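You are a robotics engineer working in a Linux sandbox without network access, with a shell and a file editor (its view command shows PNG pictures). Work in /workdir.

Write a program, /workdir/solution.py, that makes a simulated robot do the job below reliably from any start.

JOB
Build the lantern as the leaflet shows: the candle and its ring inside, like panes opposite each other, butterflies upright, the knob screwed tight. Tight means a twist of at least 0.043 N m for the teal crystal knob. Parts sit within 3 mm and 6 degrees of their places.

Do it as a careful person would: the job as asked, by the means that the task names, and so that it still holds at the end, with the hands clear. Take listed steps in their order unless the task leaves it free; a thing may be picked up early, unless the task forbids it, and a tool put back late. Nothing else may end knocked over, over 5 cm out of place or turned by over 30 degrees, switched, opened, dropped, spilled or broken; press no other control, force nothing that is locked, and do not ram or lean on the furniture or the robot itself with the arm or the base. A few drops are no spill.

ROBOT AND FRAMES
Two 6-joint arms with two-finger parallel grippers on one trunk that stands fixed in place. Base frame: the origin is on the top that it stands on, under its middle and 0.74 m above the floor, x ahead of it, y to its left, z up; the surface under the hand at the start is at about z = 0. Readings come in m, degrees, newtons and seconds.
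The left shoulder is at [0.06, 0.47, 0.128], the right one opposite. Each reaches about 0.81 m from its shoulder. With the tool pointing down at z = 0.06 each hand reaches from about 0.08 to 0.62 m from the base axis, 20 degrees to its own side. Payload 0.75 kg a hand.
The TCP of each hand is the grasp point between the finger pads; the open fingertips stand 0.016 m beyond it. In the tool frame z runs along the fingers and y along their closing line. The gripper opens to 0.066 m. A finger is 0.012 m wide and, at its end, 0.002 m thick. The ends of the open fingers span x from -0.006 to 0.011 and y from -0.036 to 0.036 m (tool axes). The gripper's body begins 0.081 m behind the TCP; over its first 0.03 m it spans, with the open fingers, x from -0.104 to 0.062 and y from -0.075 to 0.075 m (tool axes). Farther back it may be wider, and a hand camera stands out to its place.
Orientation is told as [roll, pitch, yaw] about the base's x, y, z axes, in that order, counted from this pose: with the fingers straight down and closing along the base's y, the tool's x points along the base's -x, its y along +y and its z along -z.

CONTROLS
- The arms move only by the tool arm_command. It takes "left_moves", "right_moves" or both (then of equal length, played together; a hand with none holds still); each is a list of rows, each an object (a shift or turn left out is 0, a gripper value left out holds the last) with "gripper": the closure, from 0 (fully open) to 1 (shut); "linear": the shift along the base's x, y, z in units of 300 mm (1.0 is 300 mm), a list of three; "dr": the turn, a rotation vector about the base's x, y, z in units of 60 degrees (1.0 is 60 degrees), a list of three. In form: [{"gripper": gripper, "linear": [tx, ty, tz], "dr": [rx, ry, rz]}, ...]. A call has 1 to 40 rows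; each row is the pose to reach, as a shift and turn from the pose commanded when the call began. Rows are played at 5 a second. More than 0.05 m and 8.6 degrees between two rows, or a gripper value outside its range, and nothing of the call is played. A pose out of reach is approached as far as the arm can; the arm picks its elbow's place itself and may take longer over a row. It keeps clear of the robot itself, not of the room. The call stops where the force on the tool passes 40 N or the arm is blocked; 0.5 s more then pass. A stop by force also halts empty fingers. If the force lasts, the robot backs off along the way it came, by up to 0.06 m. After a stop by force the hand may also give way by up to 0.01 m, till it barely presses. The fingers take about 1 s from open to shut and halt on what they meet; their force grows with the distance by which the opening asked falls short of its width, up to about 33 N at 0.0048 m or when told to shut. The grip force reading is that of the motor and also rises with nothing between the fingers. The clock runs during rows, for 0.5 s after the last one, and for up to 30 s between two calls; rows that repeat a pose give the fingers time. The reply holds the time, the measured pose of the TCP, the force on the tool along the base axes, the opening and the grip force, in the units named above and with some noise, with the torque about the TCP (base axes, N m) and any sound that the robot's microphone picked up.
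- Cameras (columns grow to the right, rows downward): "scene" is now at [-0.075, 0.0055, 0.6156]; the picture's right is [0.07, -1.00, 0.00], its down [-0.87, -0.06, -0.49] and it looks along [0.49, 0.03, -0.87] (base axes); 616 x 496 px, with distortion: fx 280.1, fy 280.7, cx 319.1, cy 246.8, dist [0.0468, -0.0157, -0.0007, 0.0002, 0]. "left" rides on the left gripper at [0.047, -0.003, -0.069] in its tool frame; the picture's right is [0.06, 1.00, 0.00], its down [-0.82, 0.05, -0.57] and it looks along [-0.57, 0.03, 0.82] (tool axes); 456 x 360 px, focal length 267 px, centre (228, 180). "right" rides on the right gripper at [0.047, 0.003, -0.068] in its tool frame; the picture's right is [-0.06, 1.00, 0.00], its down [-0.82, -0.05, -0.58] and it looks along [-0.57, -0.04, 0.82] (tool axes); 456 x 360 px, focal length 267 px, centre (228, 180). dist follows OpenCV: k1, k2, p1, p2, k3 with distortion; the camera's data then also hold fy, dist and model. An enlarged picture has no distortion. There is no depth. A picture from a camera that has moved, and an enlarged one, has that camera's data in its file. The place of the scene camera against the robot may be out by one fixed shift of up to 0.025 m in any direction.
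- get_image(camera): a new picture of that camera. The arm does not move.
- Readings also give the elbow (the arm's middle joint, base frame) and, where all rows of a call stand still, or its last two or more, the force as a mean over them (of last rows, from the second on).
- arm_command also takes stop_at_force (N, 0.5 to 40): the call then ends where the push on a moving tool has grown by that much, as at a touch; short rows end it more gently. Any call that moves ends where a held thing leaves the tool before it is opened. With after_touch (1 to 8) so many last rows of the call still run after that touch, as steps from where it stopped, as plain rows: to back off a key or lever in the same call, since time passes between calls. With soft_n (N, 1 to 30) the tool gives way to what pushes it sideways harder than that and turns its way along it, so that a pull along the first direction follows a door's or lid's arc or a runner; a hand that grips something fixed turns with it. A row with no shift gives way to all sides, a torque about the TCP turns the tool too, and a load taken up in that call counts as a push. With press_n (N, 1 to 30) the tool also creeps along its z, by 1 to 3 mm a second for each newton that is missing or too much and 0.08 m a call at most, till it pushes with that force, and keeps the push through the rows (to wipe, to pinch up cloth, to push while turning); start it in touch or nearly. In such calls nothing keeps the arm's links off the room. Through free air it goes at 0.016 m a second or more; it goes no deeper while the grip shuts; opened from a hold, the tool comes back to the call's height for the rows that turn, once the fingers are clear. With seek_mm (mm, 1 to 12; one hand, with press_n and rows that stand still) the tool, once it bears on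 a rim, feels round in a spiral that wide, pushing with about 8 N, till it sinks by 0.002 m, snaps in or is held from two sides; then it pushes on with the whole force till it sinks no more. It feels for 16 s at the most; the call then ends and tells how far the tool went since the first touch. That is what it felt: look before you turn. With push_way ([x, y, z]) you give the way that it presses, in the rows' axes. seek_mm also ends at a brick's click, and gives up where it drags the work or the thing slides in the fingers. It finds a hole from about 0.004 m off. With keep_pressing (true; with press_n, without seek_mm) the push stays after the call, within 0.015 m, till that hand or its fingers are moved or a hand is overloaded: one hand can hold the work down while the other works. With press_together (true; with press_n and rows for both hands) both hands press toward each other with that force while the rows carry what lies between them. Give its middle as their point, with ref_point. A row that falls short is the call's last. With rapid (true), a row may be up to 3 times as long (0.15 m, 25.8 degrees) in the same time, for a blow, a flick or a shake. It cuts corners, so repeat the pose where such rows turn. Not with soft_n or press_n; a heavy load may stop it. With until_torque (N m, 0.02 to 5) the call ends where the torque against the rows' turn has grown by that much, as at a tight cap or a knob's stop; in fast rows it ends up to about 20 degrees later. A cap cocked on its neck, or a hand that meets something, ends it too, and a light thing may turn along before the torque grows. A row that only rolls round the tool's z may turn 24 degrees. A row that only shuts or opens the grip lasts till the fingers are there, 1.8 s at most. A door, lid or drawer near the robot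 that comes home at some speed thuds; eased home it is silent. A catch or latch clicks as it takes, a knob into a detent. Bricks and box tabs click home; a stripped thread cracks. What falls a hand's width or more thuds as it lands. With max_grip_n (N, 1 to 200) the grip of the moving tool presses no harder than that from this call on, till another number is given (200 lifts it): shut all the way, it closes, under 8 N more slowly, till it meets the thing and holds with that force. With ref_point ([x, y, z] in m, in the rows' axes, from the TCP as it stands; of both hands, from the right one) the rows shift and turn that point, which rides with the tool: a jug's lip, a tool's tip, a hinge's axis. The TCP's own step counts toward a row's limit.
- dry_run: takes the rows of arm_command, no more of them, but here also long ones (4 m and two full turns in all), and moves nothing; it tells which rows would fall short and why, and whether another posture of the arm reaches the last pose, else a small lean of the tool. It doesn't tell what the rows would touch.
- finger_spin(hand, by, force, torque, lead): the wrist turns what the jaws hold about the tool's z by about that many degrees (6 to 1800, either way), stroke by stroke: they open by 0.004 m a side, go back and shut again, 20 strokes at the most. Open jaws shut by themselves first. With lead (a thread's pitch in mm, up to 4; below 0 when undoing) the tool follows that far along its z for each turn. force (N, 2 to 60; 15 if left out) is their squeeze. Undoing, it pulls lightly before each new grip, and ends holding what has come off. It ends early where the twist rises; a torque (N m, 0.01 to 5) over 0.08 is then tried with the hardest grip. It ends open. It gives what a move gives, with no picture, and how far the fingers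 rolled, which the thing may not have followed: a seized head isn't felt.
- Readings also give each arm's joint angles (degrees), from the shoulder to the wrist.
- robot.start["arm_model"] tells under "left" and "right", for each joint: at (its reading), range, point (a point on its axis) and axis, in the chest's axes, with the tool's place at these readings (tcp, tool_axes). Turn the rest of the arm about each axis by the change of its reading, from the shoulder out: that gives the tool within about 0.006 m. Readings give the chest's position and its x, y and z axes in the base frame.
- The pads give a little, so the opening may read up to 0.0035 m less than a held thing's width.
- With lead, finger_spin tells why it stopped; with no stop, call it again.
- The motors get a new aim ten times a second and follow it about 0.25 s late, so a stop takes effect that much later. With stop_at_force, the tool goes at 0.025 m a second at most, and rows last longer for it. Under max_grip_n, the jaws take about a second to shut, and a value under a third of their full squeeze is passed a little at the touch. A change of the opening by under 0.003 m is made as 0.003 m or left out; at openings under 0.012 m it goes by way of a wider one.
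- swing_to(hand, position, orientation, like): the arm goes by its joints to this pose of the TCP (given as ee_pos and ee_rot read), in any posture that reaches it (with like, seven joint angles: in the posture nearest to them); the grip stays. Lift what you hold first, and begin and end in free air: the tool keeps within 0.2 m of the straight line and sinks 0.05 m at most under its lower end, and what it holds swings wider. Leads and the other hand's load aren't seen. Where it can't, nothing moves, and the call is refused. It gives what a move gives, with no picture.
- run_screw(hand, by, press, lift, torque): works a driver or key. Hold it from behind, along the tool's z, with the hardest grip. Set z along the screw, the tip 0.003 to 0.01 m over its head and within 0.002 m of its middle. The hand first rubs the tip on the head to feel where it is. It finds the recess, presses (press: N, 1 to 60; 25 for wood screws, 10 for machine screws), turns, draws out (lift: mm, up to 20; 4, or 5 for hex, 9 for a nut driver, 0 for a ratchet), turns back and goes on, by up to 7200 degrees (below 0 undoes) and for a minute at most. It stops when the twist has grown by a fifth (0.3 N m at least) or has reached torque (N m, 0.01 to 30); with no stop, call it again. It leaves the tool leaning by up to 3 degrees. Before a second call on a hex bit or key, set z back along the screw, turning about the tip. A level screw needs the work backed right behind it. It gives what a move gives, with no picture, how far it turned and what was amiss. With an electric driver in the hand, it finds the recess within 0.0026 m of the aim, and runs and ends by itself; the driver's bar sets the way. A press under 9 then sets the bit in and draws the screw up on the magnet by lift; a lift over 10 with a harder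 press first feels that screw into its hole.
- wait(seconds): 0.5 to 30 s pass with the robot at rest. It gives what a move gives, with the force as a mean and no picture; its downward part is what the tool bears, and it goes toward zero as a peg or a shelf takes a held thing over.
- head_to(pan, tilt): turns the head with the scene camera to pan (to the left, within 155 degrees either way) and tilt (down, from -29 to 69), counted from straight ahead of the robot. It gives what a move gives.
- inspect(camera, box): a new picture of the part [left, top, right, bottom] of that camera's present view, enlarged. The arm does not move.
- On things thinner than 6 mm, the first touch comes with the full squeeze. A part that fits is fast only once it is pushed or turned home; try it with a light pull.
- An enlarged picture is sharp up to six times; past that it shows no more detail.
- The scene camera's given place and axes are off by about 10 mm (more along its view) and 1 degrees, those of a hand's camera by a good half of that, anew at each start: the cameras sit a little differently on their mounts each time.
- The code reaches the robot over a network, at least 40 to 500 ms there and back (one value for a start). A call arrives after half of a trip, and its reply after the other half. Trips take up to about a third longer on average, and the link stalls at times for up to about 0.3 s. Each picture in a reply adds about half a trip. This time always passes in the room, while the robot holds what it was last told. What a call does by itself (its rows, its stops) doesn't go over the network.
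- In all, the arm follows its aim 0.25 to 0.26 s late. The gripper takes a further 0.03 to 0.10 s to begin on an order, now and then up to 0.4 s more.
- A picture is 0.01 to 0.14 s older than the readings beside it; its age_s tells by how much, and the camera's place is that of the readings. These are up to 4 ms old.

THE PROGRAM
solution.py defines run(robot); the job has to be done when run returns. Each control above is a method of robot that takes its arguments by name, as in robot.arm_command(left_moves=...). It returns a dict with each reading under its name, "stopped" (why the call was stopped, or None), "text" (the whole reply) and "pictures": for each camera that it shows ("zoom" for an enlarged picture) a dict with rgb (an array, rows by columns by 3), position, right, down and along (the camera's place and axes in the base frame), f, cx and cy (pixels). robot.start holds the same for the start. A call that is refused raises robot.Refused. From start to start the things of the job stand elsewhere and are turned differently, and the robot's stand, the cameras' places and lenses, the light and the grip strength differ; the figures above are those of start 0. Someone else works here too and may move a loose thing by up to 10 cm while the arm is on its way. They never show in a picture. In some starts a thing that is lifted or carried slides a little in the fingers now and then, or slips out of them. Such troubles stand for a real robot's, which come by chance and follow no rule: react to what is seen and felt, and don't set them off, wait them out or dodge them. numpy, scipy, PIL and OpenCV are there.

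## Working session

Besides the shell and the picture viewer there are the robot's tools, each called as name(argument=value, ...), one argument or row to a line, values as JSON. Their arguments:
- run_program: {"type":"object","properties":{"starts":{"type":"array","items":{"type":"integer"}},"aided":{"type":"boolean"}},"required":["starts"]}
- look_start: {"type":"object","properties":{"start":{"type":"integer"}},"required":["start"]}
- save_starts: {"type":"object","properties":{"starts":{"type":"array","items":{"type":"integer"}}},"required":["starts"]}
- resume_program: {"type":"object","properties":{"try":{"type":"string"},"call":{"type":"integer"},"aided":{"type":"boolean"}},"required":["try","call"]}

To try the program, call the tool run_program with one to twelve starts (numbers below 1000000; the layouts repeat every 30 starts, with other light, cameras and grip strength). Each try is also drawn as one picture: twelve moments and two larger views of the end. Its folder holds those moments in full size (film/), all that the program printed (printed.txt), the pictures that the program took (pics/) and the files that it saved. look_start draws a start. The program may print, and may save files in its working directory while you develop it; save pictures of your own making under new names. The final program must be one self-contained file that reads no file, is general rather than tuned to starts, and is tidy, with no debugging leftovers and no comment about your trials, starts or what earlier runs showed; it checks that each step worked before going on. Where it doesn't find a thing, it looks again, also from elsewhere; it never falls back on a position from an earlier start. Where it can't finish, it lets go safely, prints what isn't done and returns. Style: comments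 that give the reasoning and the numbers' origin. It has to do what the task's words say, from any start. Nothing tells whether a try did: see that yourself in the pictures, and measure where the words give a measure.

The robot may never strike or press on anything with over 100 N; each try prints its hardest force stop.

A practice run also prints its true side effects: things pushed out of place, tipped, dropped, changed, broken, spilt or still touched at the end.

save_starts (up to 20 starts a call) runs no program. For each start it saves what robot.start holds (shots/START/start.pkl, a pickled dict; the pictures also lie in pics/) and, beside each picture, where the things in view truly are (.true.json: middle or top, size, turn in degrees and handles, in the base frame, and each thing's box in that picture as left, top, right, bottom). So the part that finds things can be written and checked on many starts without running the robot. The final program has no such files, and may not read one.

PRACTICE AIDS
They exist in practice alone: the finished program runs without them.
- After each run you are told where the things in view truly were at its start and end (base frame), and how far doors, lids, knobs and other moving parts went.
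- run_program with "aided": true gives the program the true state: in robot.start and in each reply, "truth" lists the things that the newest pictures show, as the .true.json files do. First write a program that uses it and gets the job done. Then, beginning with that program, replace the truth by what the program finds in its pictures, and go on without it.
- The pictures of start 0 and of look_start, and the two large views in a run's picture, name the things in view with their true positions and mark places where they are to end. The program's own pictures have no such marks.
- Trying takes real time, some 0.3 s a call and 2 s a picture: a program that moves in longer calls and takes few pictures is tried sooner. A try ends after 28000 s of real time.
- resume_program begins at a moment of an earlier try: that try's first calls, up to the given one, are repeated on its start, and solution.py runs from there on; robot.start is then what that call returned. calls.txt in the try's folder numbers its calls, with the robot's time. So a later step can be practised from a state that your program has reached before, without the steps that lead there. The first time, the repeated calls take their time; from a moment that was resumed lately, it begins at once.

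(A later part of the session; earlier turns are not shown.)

```bash
cd /workdir && cat src/d_arm.py src/e_bench.py
```

```text
# ----------------------------------------------------------------------------------------- arms

# Links, from robot.start["arm_model"]. The elbow sits 59.55 mm ahead of the upper arm's axis.
UPPER_ARM, UPPER_BEND = np.hypot(0.05955, 0.3), np.arctan2(0.05955, 0.3)
FOREARM, WRIST_TO_TCP = 0.3, 0.1998
# Waist, shoulder, elbow, forearm roll, wrist pitch, wrist roll. Narrower than the joints' ranges: a
# stretched arm reads nearly the 40 N that stop a call, one folded by 153 degrees is halted by its own
# foot, and a straight wrist is a singularity.
LOWEST = np.array([-110, -45, 38, -150, 14, -170]) * DEG
HIGHEST = np.array([110, 66, 149, 150, 122, 170]) * DEG
FULLY_OPEN = 66 * MM
# The joints' stiffness in N m a radian, as usual for this make of arm; it gives the 0.56 N/mm measured at the tool.
STIFFNESS = np.array([43, 265, 227, 10, 37, 10])

# The hand in tool axes (mm), from pictures of one hand by the other. All but the fingers, which
# have to work close to things, are drawn 5 mm too large.
FINGERS = {side: hull(*(oblong(width, thickness, z, y=side * (inside + thickness / 2))
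                        for width, thickness, z, inside in ((12, 2, 16, 0), (58, 24, -25, 1),
                                                            (50, 29, -42, 2), (46, 27, -80, 3))), spacing=6 * MM)
           for side in (1, -1)}
HAND = [block(68, 160, -108, -75, x=-1), block(40, 30, -99, -65, x=47), block(90, 58, -143, -87, x=-78),
        block(70, 50, -135, -100, x=-11), rod(90, -230, -125, sides=8, spacing=15 * MM)]
FOREARM_LINK = rod(70, -30, 330, sides=6, spacing=20 * MM)

# How wrong the readings may be, as spreads: six joint offsets, the sag of shoulder and elbow under
# their load, the pose of the arm's foot and that of the camera on the hand.
ERROR_SPREAD = np.r_[[1.5 * DEG] * 6, [2 * DEG] * 2, [7 * MM] * 3, [0.7 * DEG] * 3, [5 * MM] * 3, [0.5 * DEG] * 3]


def weight_on(joints):
    """The arm's weight about the shoulder and the elbow, in kg m, by rough link masses."""
    _, shoulder, elbow, roll, pitch, _ = joints
    slope = shoulder + elbow
    hand = np.sin(slope) * np.cos(pitch) + np.cos(slope) * np.sin(pitch) * np.cos(roll)
    about_elbow = 1.3 * FOREARM * np.sin(slope) + 0.08 * hand
    return np.array([about_elbow + 2.2 * UPPER_ARM * np.sin(shoulder + UPPER_BEND), about_elbow])


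class Arm:
    """One arm with its gripper and camera. Poses going in and out are true ones, not readings."""

    def __init__(self, robot, side, readings):
        self.robot, self.side, self.readings = robot, side, readings
        self.sign = 1 if side == 'left' else -1
        self.shoulder = shift(0.06, 0.47 * self.sign, 0.128)
        self.rest = shift(0.27, 0.34 * self.sign, 0.28) @ pointing(-30 * DEG * self.sign, 0)
        self.commanded = self.read_pose()
        picture = readings['pictures'][side]
        self.mount = inverse(self.commanded) @ read_camera(picture)
        self.focal_length, self.picture_size = picture['f'], np.array(picture['rgb'].shape[1::-1])
        self.errors = np.zeros(len(ERROR_SPREAD))
        self.learnt_lag = np.zeros((2, 6))  # for each joint, when rising and when falling
        self.other = None  # the other arm
        self.load = None  # the thing in the hand
        self.in_hand = None  # its pose in tool axes

    def reading(self, name):
        return self.readings[f'{self.side}_{name}']

    def read_pose(self):
        pose = shift(*self.reading('ee_pos'))
        pose[:3, :3] = Rotation.from_euler('xyz', self.reading('ee_rot'), degrees=True).as_matrix()
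        return pose @ pointing(0, 0)

    def elbow_at(self, joints):
        return self.shoulder @ turn(Z, joints[0]) @ turn(Y, joints[1]) @ shift(0.05955, 0, 0.3) @ turn(Y, joints[2])

    def forward(self, joints):
        """The tool's pose on a flawless arm."""
        return (self.elbow_at(joints) @ shift(z=FOREARM) @ turn(Z, joints[3]) @ turn(Y, joints[4])
                @ turn(Z, joints[5]) @ shift(z=WRIST_TO_TCP))

    def backward(self, pose):
        """The joints of a flawless arm, elbow up; a pose out of reach gives a straight arm."""
        x, y, z = apply(pose, (0, 0, -WRIST_TO_TCP)) - self.shoulder[:3, 3]
        cosine = (x * x + y * y + z * z - UPPER_ARM ** 2 - FOREARM ** 2) / (2 * UPPER_ARM * FOREARM)
        bend = np.arccos(np.clip(cosine, -1, 1))
        waist, elbow = np.arctan2(y, x), bend + UPPER_BEND
        shoulder = (np.arctan2(np.hypot(x, y), z) - UPPER_BEND
                    - np.arctan2(FOREARM * np.sin(bend), UPPER_ARM + FOREARM * np.cos(bend)))
        wrist = turn(Y, -shoulder - elbow) @ turn(Z, -waist) @ pose
        return np.array([waist, shoulder, elbow, np.arctan2(wrist[Y, Z], wrist[X, Z]),
                         np.arccos(np.clip(wrist[Z, Z], -1, 1)), np.arctan2(wrist[Z, Y], -wrist[Z, X])])

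    @property
    def joints(self):
        """The joint readings, worked back from the tool's pose, which is read more finely."""
        return self.backward(self.read_pose())

    def misreading(self, joints):
        return self.errors[:6] + np.r_[0, self.errors[6:8] * weight_on(joints), 0, 0, 0]

    def tool_at(self, joints):
        foot = self.shoulder @ motion(self.errors[8:14]) @ inverse(self.shoulder)
        return foot @ self.forward(joints + self.misreading(joints))

    def joints_for(self, tool):
        true = self.backward(self.shoulder @ inverse(self.shoulder @ motion(self.errors[8:14])) @ tool)
        return true - self.misreading(true - self.misreading(true))

    @property
    def tool(self):
        return self.tool_at(self.joints)

    @property
    def held(self):
        """The pose of the load."""
        return self.tool @ self.in_hand

    def camera_on(self, tool):
        return tool @ self.mount @ motion(self.errors[14:])

    @staticmethod
    def allows(joints, grace=0.0):
        """Within limits, and not leaning out to the wall, which it meets 130 mm beside its shoulder."""
        leans_out = -0.3 * np.sin(joints[1]) * abs(np.sin(joints[0]))
        return bool(((joints > LOWEST - grace) & (joints < HIGHEST + grace)).all()
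                    and leans_out < 90 * MM + 0.1 * grace)

    def reaches(self, tool):
        return self.allows(self.joints_for(tool))

    def bearing(self, point):
        """The yaw at which the arm faces a point."""
        return np.arctan2(point[Y] - self.shoulder[Y, 3], point[X] - self.shoulder[X, 3])

    def eased(self, tool):
        """The pose itself or, if it is a little out of reach, leaning by as little as brings it within."""
        pivot = shift(*tool[:3, 3]) @ turn(Z, self.bearing(tool[:3, 3]))
        leaning = (pivot @ turn(Y, -lean * DEG) @ inverse(pivot) @ tool for lean in range(10))
        return next((pose for pose in leaning if self.allows(self.joints_for(pose), -6 * DEG)), tool)

    def solids(self, joints=None, opening=None, loaded=False):
        """Fingers, hand and forearm in that posture (or as they are), with the load if asked."""
        joints = self.joints if joints is None else joints
        opening = self.reading('opening') if opening is None else opening
        tool = self.tool_at(joints)
        solids = [finger.at(tool @ shift(y=side * opening / 2)) for side, finger in FINGERS.items()]
        solids += [solid.at(tool) for solid in HAND] + [FOREARM_LINK.at(self.elbow_at(joints))]
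        # A load may have slid down in the fingers by 3 cm unnoticed.
        return solids + [solid for slid in (0, -30 * MM) if loaded and self.load
                         for solid in self.load.shape.at(raised(tool @ self.in_hand, slid))]

    def settle(self):
        """Rows count from the commanded pose, which no reading tells; a swing on the spot makes it known."""
        self.commanded = self.read_pose()
        with contextlib.suppress(self.robot.Refused):
            self.readings.update(self.robot.swing_to(hand=self.side, position=self.reading('ee_pos'),
                                                     orientation=self.reading('ee_rot'),
                                                     like=self.reading('joint angles')))

    def play(self, poses, opening=None, **options):
        """Commands these poses in turn. Returns why the arm stopped short, or None."""
        rows = []
        for pose in poses:
            rows += straight(rows[-1] if rows else self.commanded, pose, 48 * MM, 8.4 * DEG)
        # Twenty rows turn by less than half a circle, so their rotation vectors stay unambiguous.
        for first in range(0, len(rows), 20):
            steps = [difference(self.commanded, pose) for pose in rows[first:first + 20]]
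            grip = {} if opening is None else {'gripper': float(np.clip(1 - opening / FULLY_OPEN, 0, 1))}
            moves = [dict(linear=(step[:3] / 0.3).tolist(), dr=(step[3:] / (60 * DEG)).tolist(), **grip)
                     for step in steps]
            reply = self.robot.arm_command(**{f'{self.side}_moves': moves}, **options)
            self.commanded = rows[first:first + 20][-1]
            self.readings.update(reply)
            if reply['stopped'] or 'out of reach' in reply['text']:
                # Either one changes the commanded poses by centimetres, a stop those of both arms.
                self.settle()
                self.other.settle()
                return reply['stopped'] or 'fell short of its aim'
        return None

    def move(self, poses, opening=None, **options):
        stopped = self.play(poses, opening, **options)
        if stopped:
            raise Trouble(f'the {self.side} arm {stopped}')

    def lag(self, joints, way):
        """How far each joint comes to rest above its command, having moved that way (1 up, -1 down).

        Friction holds a joint short of its command. At the shoulder it cancels the arm's weight on
        the way forward and adds to it on the way back, by as much as 20 mm at the tool.
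        """
        rising = np.array([-0.22, 0, -0.25, -0.3, -0.4, -0.3]) * DEG
        falling = np.array([0.22, 0.9 + 2.2 * weight_on(joints)[0], 0.9, 0.3, 0.4, 0.3]) * DEG
        return (1 + way) / 2 * (rising + self.learnt_lag[0]) + (1 - way) / 2 * (falling + self.learnt_lag[1])

    def follow(self, postures, free=True, opening=None):
        """Moves through these joint readings. A move that ends in free air refines the lags."""
        ways = np.clip(np.diff([self.joints, *postures], axis=0) / (0.08 * DEG), -1, 1)
        poses = [self.forward(joints - self.lag(joints, way)) for joints, way in zip(postures, ways)]
        self.move(poses + poses[-1:] * 3, opening)  # the arm creeps on for another 0.6 s
        if free:
            miss = np.clip(self.joints - postures[-1], -0.8 * DEG, 0.8 * DEG)
            self.learnt_lag += 0.6 * miss * np.clip([1 + ways[-1], 1 - ways[-1]], 0, 1)
            self.learnt_lag = np.clip(self.learnt_lag, -1.5 * DEG, 1.5 * DEG)

    def line(self, goal, pace=20 * MM, **options):
        """Moves the tool straight to a pose, by `pace` in each row."""
        postures = [self.joints_for(tool) for tool in straight(self.tool, goal, pace)]
        if not all(self.allows(joints, 8 * DEG) for joints in postures):
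            raise Trouble(f'the {self.side} arm cannot go there in a straight line')
        self.follow(postures, **options)

    def line_up(self, goal, back, within, tip=np.eye(4)):
        """Comes up to 4 mm short of a goal from the side `back`, until a tip (in tool axes) is in line.

        Only a run-up from the same side leaves the joints' friction as it will be for the rest of
        the way. Tells whether the tool got there; what holds it back must not be learnt as lag.
        """
        learnt, held_back = self.learnt_lag.copy(), 0
        for attempt in range(10):
            for short in (10 * MM, 4 * MM):
                self.line(shift(*(short * back)) @ goal, 10 * MM)
            miss = difference(goal @ tip, self.tool @ tip)[:3]
            if miss @ back > 7 * MM:
                held_back += 1
            elif np.linalg.norm(np.cross(miss, back)) < within * 1.17 ** attempt:
                return True
            if held_back == 3:
                break
        self.learnt_lag = learnt
        return False

    def nudge(self, way):
        """A short step onward; it leaves the joints' friction as it is, and so keeps the line best."""
        step = self.joints_for(shift(*way) @ self.tool) - self.joints_for(self.tool)
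        self.move([self.forward(self.backward(self.commanded) + step)] * 4)

    def press(self, force):
        """Pushes straight down for a moment. Merely aiming lower would also push sideways, by two fifths."""
        aim, joints = self.commanded, self.backward(self.commanded)
        levers = np.array([self.forward(joints + nudge)[Z, 3] - aim[Z, 3] for nudge in 1e-4 * np.eye(6)]) / 1e-4
        self.move([self.forward(joints - force * levers / STIFFNESS)] * 4 + [aim] * 2)

    def grip(self, opening, force=200):
        """Opens or shuts the fingers, and returns the opening they came to."""
        if self.play([self.commanded], opening, max_grip_n=force):
            self.move([self.commanded], opening, max_grip_n=force)  # a stop has halted the fingers too
        return self.reading('opening')

    def roll(self, angle, pitch=0.0, **options):
        """Rolls the hand clockwise about the fingers' axis, advancing by `pitch` in a turn."""
        steps = np.linspace(0, angle, int(abs(angle) / (8 * DEG)) + 2)[1:]
        return self.play([self.commanded @ turn(Z, step) @ shift(z=pitch * step / (2 * np.pi)) for step in steps],
                         **options)

    def twist(self, angle):
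        """Follows a thread of 1 mm pitch. Returns the angle at which it met a firm stop, or None.

        The stop is set at nearly twice the 0.043 N m that count as tight. At about the same twist
        the pads ride over the knob's corners, which is told as the knob leaving the tool.
        """
        aim, before = self.commanded, self.joints[5]
        stopped = self.roll(angle, 1 * MM, until_torque=0.08)
        if not stopped:
            return None
        if 'torque' not in stopped and 'left the tool' not in stopped:
            raise Trouble(f'the {self.side} arm {stopped}')
        turned = self.joints[5] - before
        self.play([aim @ turn(Z, turned)])
        return turned

    def photograph(self, points=None):
        """A picture, enlarged as far as still shows the points."""
        camera, size = self.camera_on(self.tool), self.picture_size
        if points is not None:
            local = apply(inverse(camera), points)
            pixels = np.clip(size / 2 + self.focal_length * local[:, :2] / np.maximum(local[:, 2:], 10 * MM), 0, size)
            half = size / 2 * max(*np.ptp(pixels, axis=0) / size, 0.2)
            if half[X] < 0.48 * size[X]:
                middle = np.clip((pixels.min(0) + pixels.max(0)) / 2, half, size - half)
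                box = np.clip([middle - half, middle + half], 0, size).ravel().tolist()
                return self.robot.inspect(camera=self.side, box=box)['pictures']['zoom']
        return self.robot.get_image(camera=self.side)['pictures'][self.side]


# ------------------------------------------------------------------------------------ the bench

TABLE = block(1000, 1400, -50, 0, x=250, spacing=1.0)
MAST = hull(circle(100, 0, 8), circle(100, 90, 8), oblong(200, 100, 700, x=-70), spacing=20 * MM)
FEET = [rod(width, 0, height, sides=8, spacing=20 * MM).at(shift(0.06, y))
        for y in (0.47, -0.47) for width, height in ((215, 25), (145, 160))]
# Until things are found, all below the posts' tips (147 mm) and an uncalibrated arm's error is taken as full.
UNKNOWN = block(1000, 1400, -50, 175, x=250, spacing=1.0)
# The leaflet leans back by 30 degrees, from just behind the board's far edge. In the board's axes.
LEAFLET = hull(oblong(200, 600, 0, x=262, y=20), oblong(50, 600, 275, x=337, y=20), spacing=20 * MM)
NEAREST_BOARD = shift(0.21)  # a board can lie no nearer than against the mast
TRAVEL_GAP = 15 * MM  # covers how far an arm strays from its path on the move
ABOVE_FINGERS = 14 * DEG  # things are looked at this far above the picture's middle, clear of the fingers


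class Thing:
    """Something on the bench. `on` is the board, rack or base that carries it."""

    def __init__(self, shape):
        self.shape, self.pose, self.on = shape, None, None
        self.lost = True  # not found yet, or no longer at its pose

    @property
    def name(self):
        return self.shape.name

    @property
    def middle(self):
        return self.shape.middle(self.pose)


def around(shape, pose, margin):
    """Points that enclose a thing with a margin."""
    points = np.vstack([solid.points[::3] for solid in shape.at(pose)])
    return np.vstack([points + margin * way for way in np.r_[np.eye(3), -np.eye(3)]])


def shortest_way(places, free):
    """The indices of a way from the first place to the second, or None. A leg is tested only when its turn comes."""
    lengths = np.linalg.norm(places[:, None] - places, axis=2)
    queue, reached = [(0, 0, [0])], set()
    while queue:
        _, length, way = heapq.heappop(queue)
        if way[-1] not in reached and (len(way) == 1 or free(*way[-2:])):
            if way[-1] == 1:
                return way
            reached.add(way[-1])
            for k, onward in enumerate(length + lengths[way[-1]]):
                heapq.heappush(queue, (onward + lengths[k, 1], onward, way + [k]))
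    return None


class Bench:
    """Keeps track of where things are, and moves the arms about without touching them."""

    def __init__(self, robot):
        readings = dict(robot.start)
        self.arms = [Arm(robot, side, readings) for side in ('left', 'right')]
        self.arms[1].other, self.arms[0].other = self.arms
        self.board, self.base = Thing(BOARD), Thing(BASE)
        self.things = [self.board, self.base]
        self.surveyed = False
        self.chance = np.random.default_rng(0)

    def riders(self, thing):
        return [rider for rider in self.things if rider.on is thing]

    def place(self, thing, pose):
        """Notes a new pose, for the thing and all that is fitted to it."""
        for rider in self.riders(thing):
            self.place(rider, pose @ inverse(thing.pose) @ rider.pose)
        thing.pose, thing.lost = pose, False

    def look_of(self, thing):
        """The shape of a thing together with what is fitted to it."""
        parts = [(part.shape, inverse(thing.pose) @ part.pose) for part in self.riders(thing)]
        return assembly(thing.shape, parts) if parts else thing.shape

    def solids(self, but=()):
        """The solids of the things at rest."""
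        but = [*but, *(arm.load for arm in self.arms)]
        known = [thing for thing in self.things if not thing.lost and thing not in but]
        return [MAST, *FEET] + [solid for thing in known for solid in thing.shape.at(thing.pose)]

    def leaflet(self):
        return LEAFLET.at(NEAREST_BOARD if self.board.pose is None else self.board.pose)

    def obstacles(self, but=()):
        return self.solids(but) + [self.leaflet(), TABLE if self.surveyed else UNKNOWN]

    # ---- travel

    def route(self, arm, goal, obstacles, opening):
        """Postures that lead to the goal joints with room to spare, or None.

        The way may go over stations: first the natural ones, up and back from both its ends, then
        more and more random ones.
        """
        def room(joints):
            return gap(arm.solids(joints, opening, loaded=True), obstacles, TRAVEL_GAP)

        def roomy(joints):
            # Only near its two ends may the way be as tight as it is there.
            needed = min(TRAVEL_GAP, *(tight + 50 * MM * np.abs(joints - end)[:3].max() for end, tight in ends))
            return arm.allows(joints, grace) and room(joints) >= needed

        def leg(first, last):
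            # At the arm's full reach, 4 degrees of waist or shoulder are one row's 48 mm.
            count = int(max(np.abs(stations[last] - stations[first]) / DEG / (4, 4, 6, 8, 8, 8))) + 1
            return np.linspace(stations[first], stations[last], count + 1)[1:]

        stations = [arm.joints, goal]
        grace = 4 * DEG if arm.allows(stations[0]) else 12 * DEG
        ends = [(joints, room(joints) - 2 * MM) for joints in stations]
        free = functools.cache(lambda first, last: all(map(roomy, leg(first, last))))
        options = [arm.joints_for(arm.rest)]
        for joints in stations:
            options += [arm.joints_for(raised(arm.tool_at(joints), rise * MM) @ shift(z=-back * MM))
                        for rise, back in ((30, 0), (70, 0), (130, 0), (0, 50), (50, 50), (110, 70))]
            options += [joints + np.array([0, -back, fold, 0, 0, 0]) * DEG for back, fold in ((15, 0), (30, 15))]
        for count in (0, 15, 40, 100):
            centres = [*self.chance.choice(stations, 2 * count), *stations[:2] * count]
            options += [self.chance.normal(centre, self.chance.uniform(3, 20) * DEG) for centre in centres]
            stations, options = stations + [joints for joints in options if arm.allows(joints) and roomy(joints)], []
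            way = shortest_way(np.array(stations) * (2, 2, 1.5, 1, 1, 0.5), free)
            if way:
                return [joints for pair in zip(way, way[1:]) for joints in leg(*pair)]
        return None

    def travel(self, arm, tool, opening=None):
        """Takes the hand to a pose through free air, first sending the other arm off if need be."""
        other, goal, widest = arm.other, arm.joints_for(tool), max(opening or 0, arm.reading('opening'))
        taken = gap(arm.solids(goal, widest, loaded=True), other.solids(loaded=True)) < 8 * MM
        postures = None if taken else self.route(arm, goal, self.obstacles() + other.solids(loaded=True), widest)
        if postures:
            arm.follow(postures, opening=opening)
        elif tool is not arm.rest and not self.resting(other) and not other.load:
            self.send_to_rest(other)
            self.travel(arm, tool, opening)
        else:
            raise NoWay(f'there is no free way for the {arm.side} arm')

    @staticmethod
    def resting(arm):
        return apart(arm.tool, arm.rest)[0] < 40 * MM

    def send_to_rest(self, arm):
        if not self.resting(arm):
            self.travel(arm, arm.rest)

    def make_room(self, arm, needed):
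        """Sends the other arm to rest if it is close to the solids that this one will need."""
        if gap(needed, arm.other.solids(loaded=True)) < 25 * MM:
            with contextlib.suppress(NoWay):
                self.send_to_rest(arm.other)

    # ---- looking

    def viewpoints(self, arm, target, distances, tilts):
        """Tool poses within reach from which the camera sees a point, with the lines of sight."""
        for yaw, tilt, distance in itertools.product(range(-160, 161, 20), tilts, distances):
            attitude = pointing(arm.bearing(target) + yaw * DEG, tilt * DEG)
            camera = arm.camera_on(attitude)
            sight = camera[:3, :3] @ (0, -np.sin(ABOVE_FINGERS), np.cos(ABOVE_FINGERS))
            tool = shift(*(target - distance * sight - camera[:3, 3])) @ attitude
            if arm.reaches(tool):
                yield tool, sight, distance

    def go_and_look(self, arms, target, distances, dislike, keep_off=()):
        """Takes one of the arms to the free viewpoint least disliked, counting the way there too."""
        options = []
        for arm in arms:
            joints = arm.joints
            for tool, sight, distance in self.viewpoints(arm, target, distances, range(-35, 56, 15)):
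                way = np.abs(arm.joints_for(tool) - joints).max()
                options.append((dislike(sight, distance) + 0.15 * way, arm, tool))
        obstacles = self.obstacles() + list(keep_off)
        for _, arm, tool in sorted(options, key=lambda option: option[0]):
            if gap(arm.solids(arm.joints_for(tool), FULLY_OPEN), obstacles) > 20 * MM:
                with contextlib.suppress(NoWay):
                    self.travel(arm, tool, FULLY_OPEN)
                    return arm
        raise Trouble('there is no free place to look from')

    def view(self, arm, points=None):
        return View(arm.photograph(points), arm, [solid for each in self.arms for solid in each.solids()])

    def look_down(self, target, distance, points=None, unlike=()):
        """A view from above with an empty hand; from another side than the views `unlike`."""
        def dislike(sight, away):
            hidden = any(solid.entry(target - away * sight, sight[None])[0] < away - 30 * MM for solid in solids)
            return (np.arccos(-sight[Z]) + 4 * abs(away - distance) + hidden
                    + 3 * sum(max(35 * DEG - angle_between(sight, target - view.eye), 0) for view in unlike))

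        solids = self.solids()
        arm = self.go_and_look([arm for arm in self.arms if not arm.load], target,
                               distance * np.array([0.85, 1, 1.25, 1.6]), dislike)
        sight_line = hull(target + grid(40 * MM, 40 * MM), [arm.camera_on(arm.tool)[:3, 3]], spacing=20 * MM)
        self.make_room(arm, [sight_line])
        return self.view(arm, points)

    def look_across(self, arm, key_points, points, keep_off, unlike=()):
        """A view, from the side and past the other hand, of the key points of its work."""
        def dislike(sight, away):
            eye = target - away * sight
            hidden = np.min([solid.entry(eye, key_points - eye) for solid in solids], axis=0) < 0.97
            edge_on = (1 - spreads[0] / spreads[1]) * abs(unit(sight[:2]) @ axes[:, 1])
            return (2 * hidden.mean() + abs(np.arcsin(-sight[Z]) - 25 * DEG) + 3 * away + edge_on ** 2
                    + 2 * sum(max(60 * DEG - angle_between(sight, target - view.eye), 0) for view in unlike))

        target, solids = key_points.mean(0), self.solids() + arm.other.solids()
        spreads, axes = np.linalg.eigh(np.cov(key_points[:, :2].T))
        self.go_and_look([arm], target, (0.22, 0.27, 0.33), dislike, keep_off)
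        return self.view(arm, points)
```

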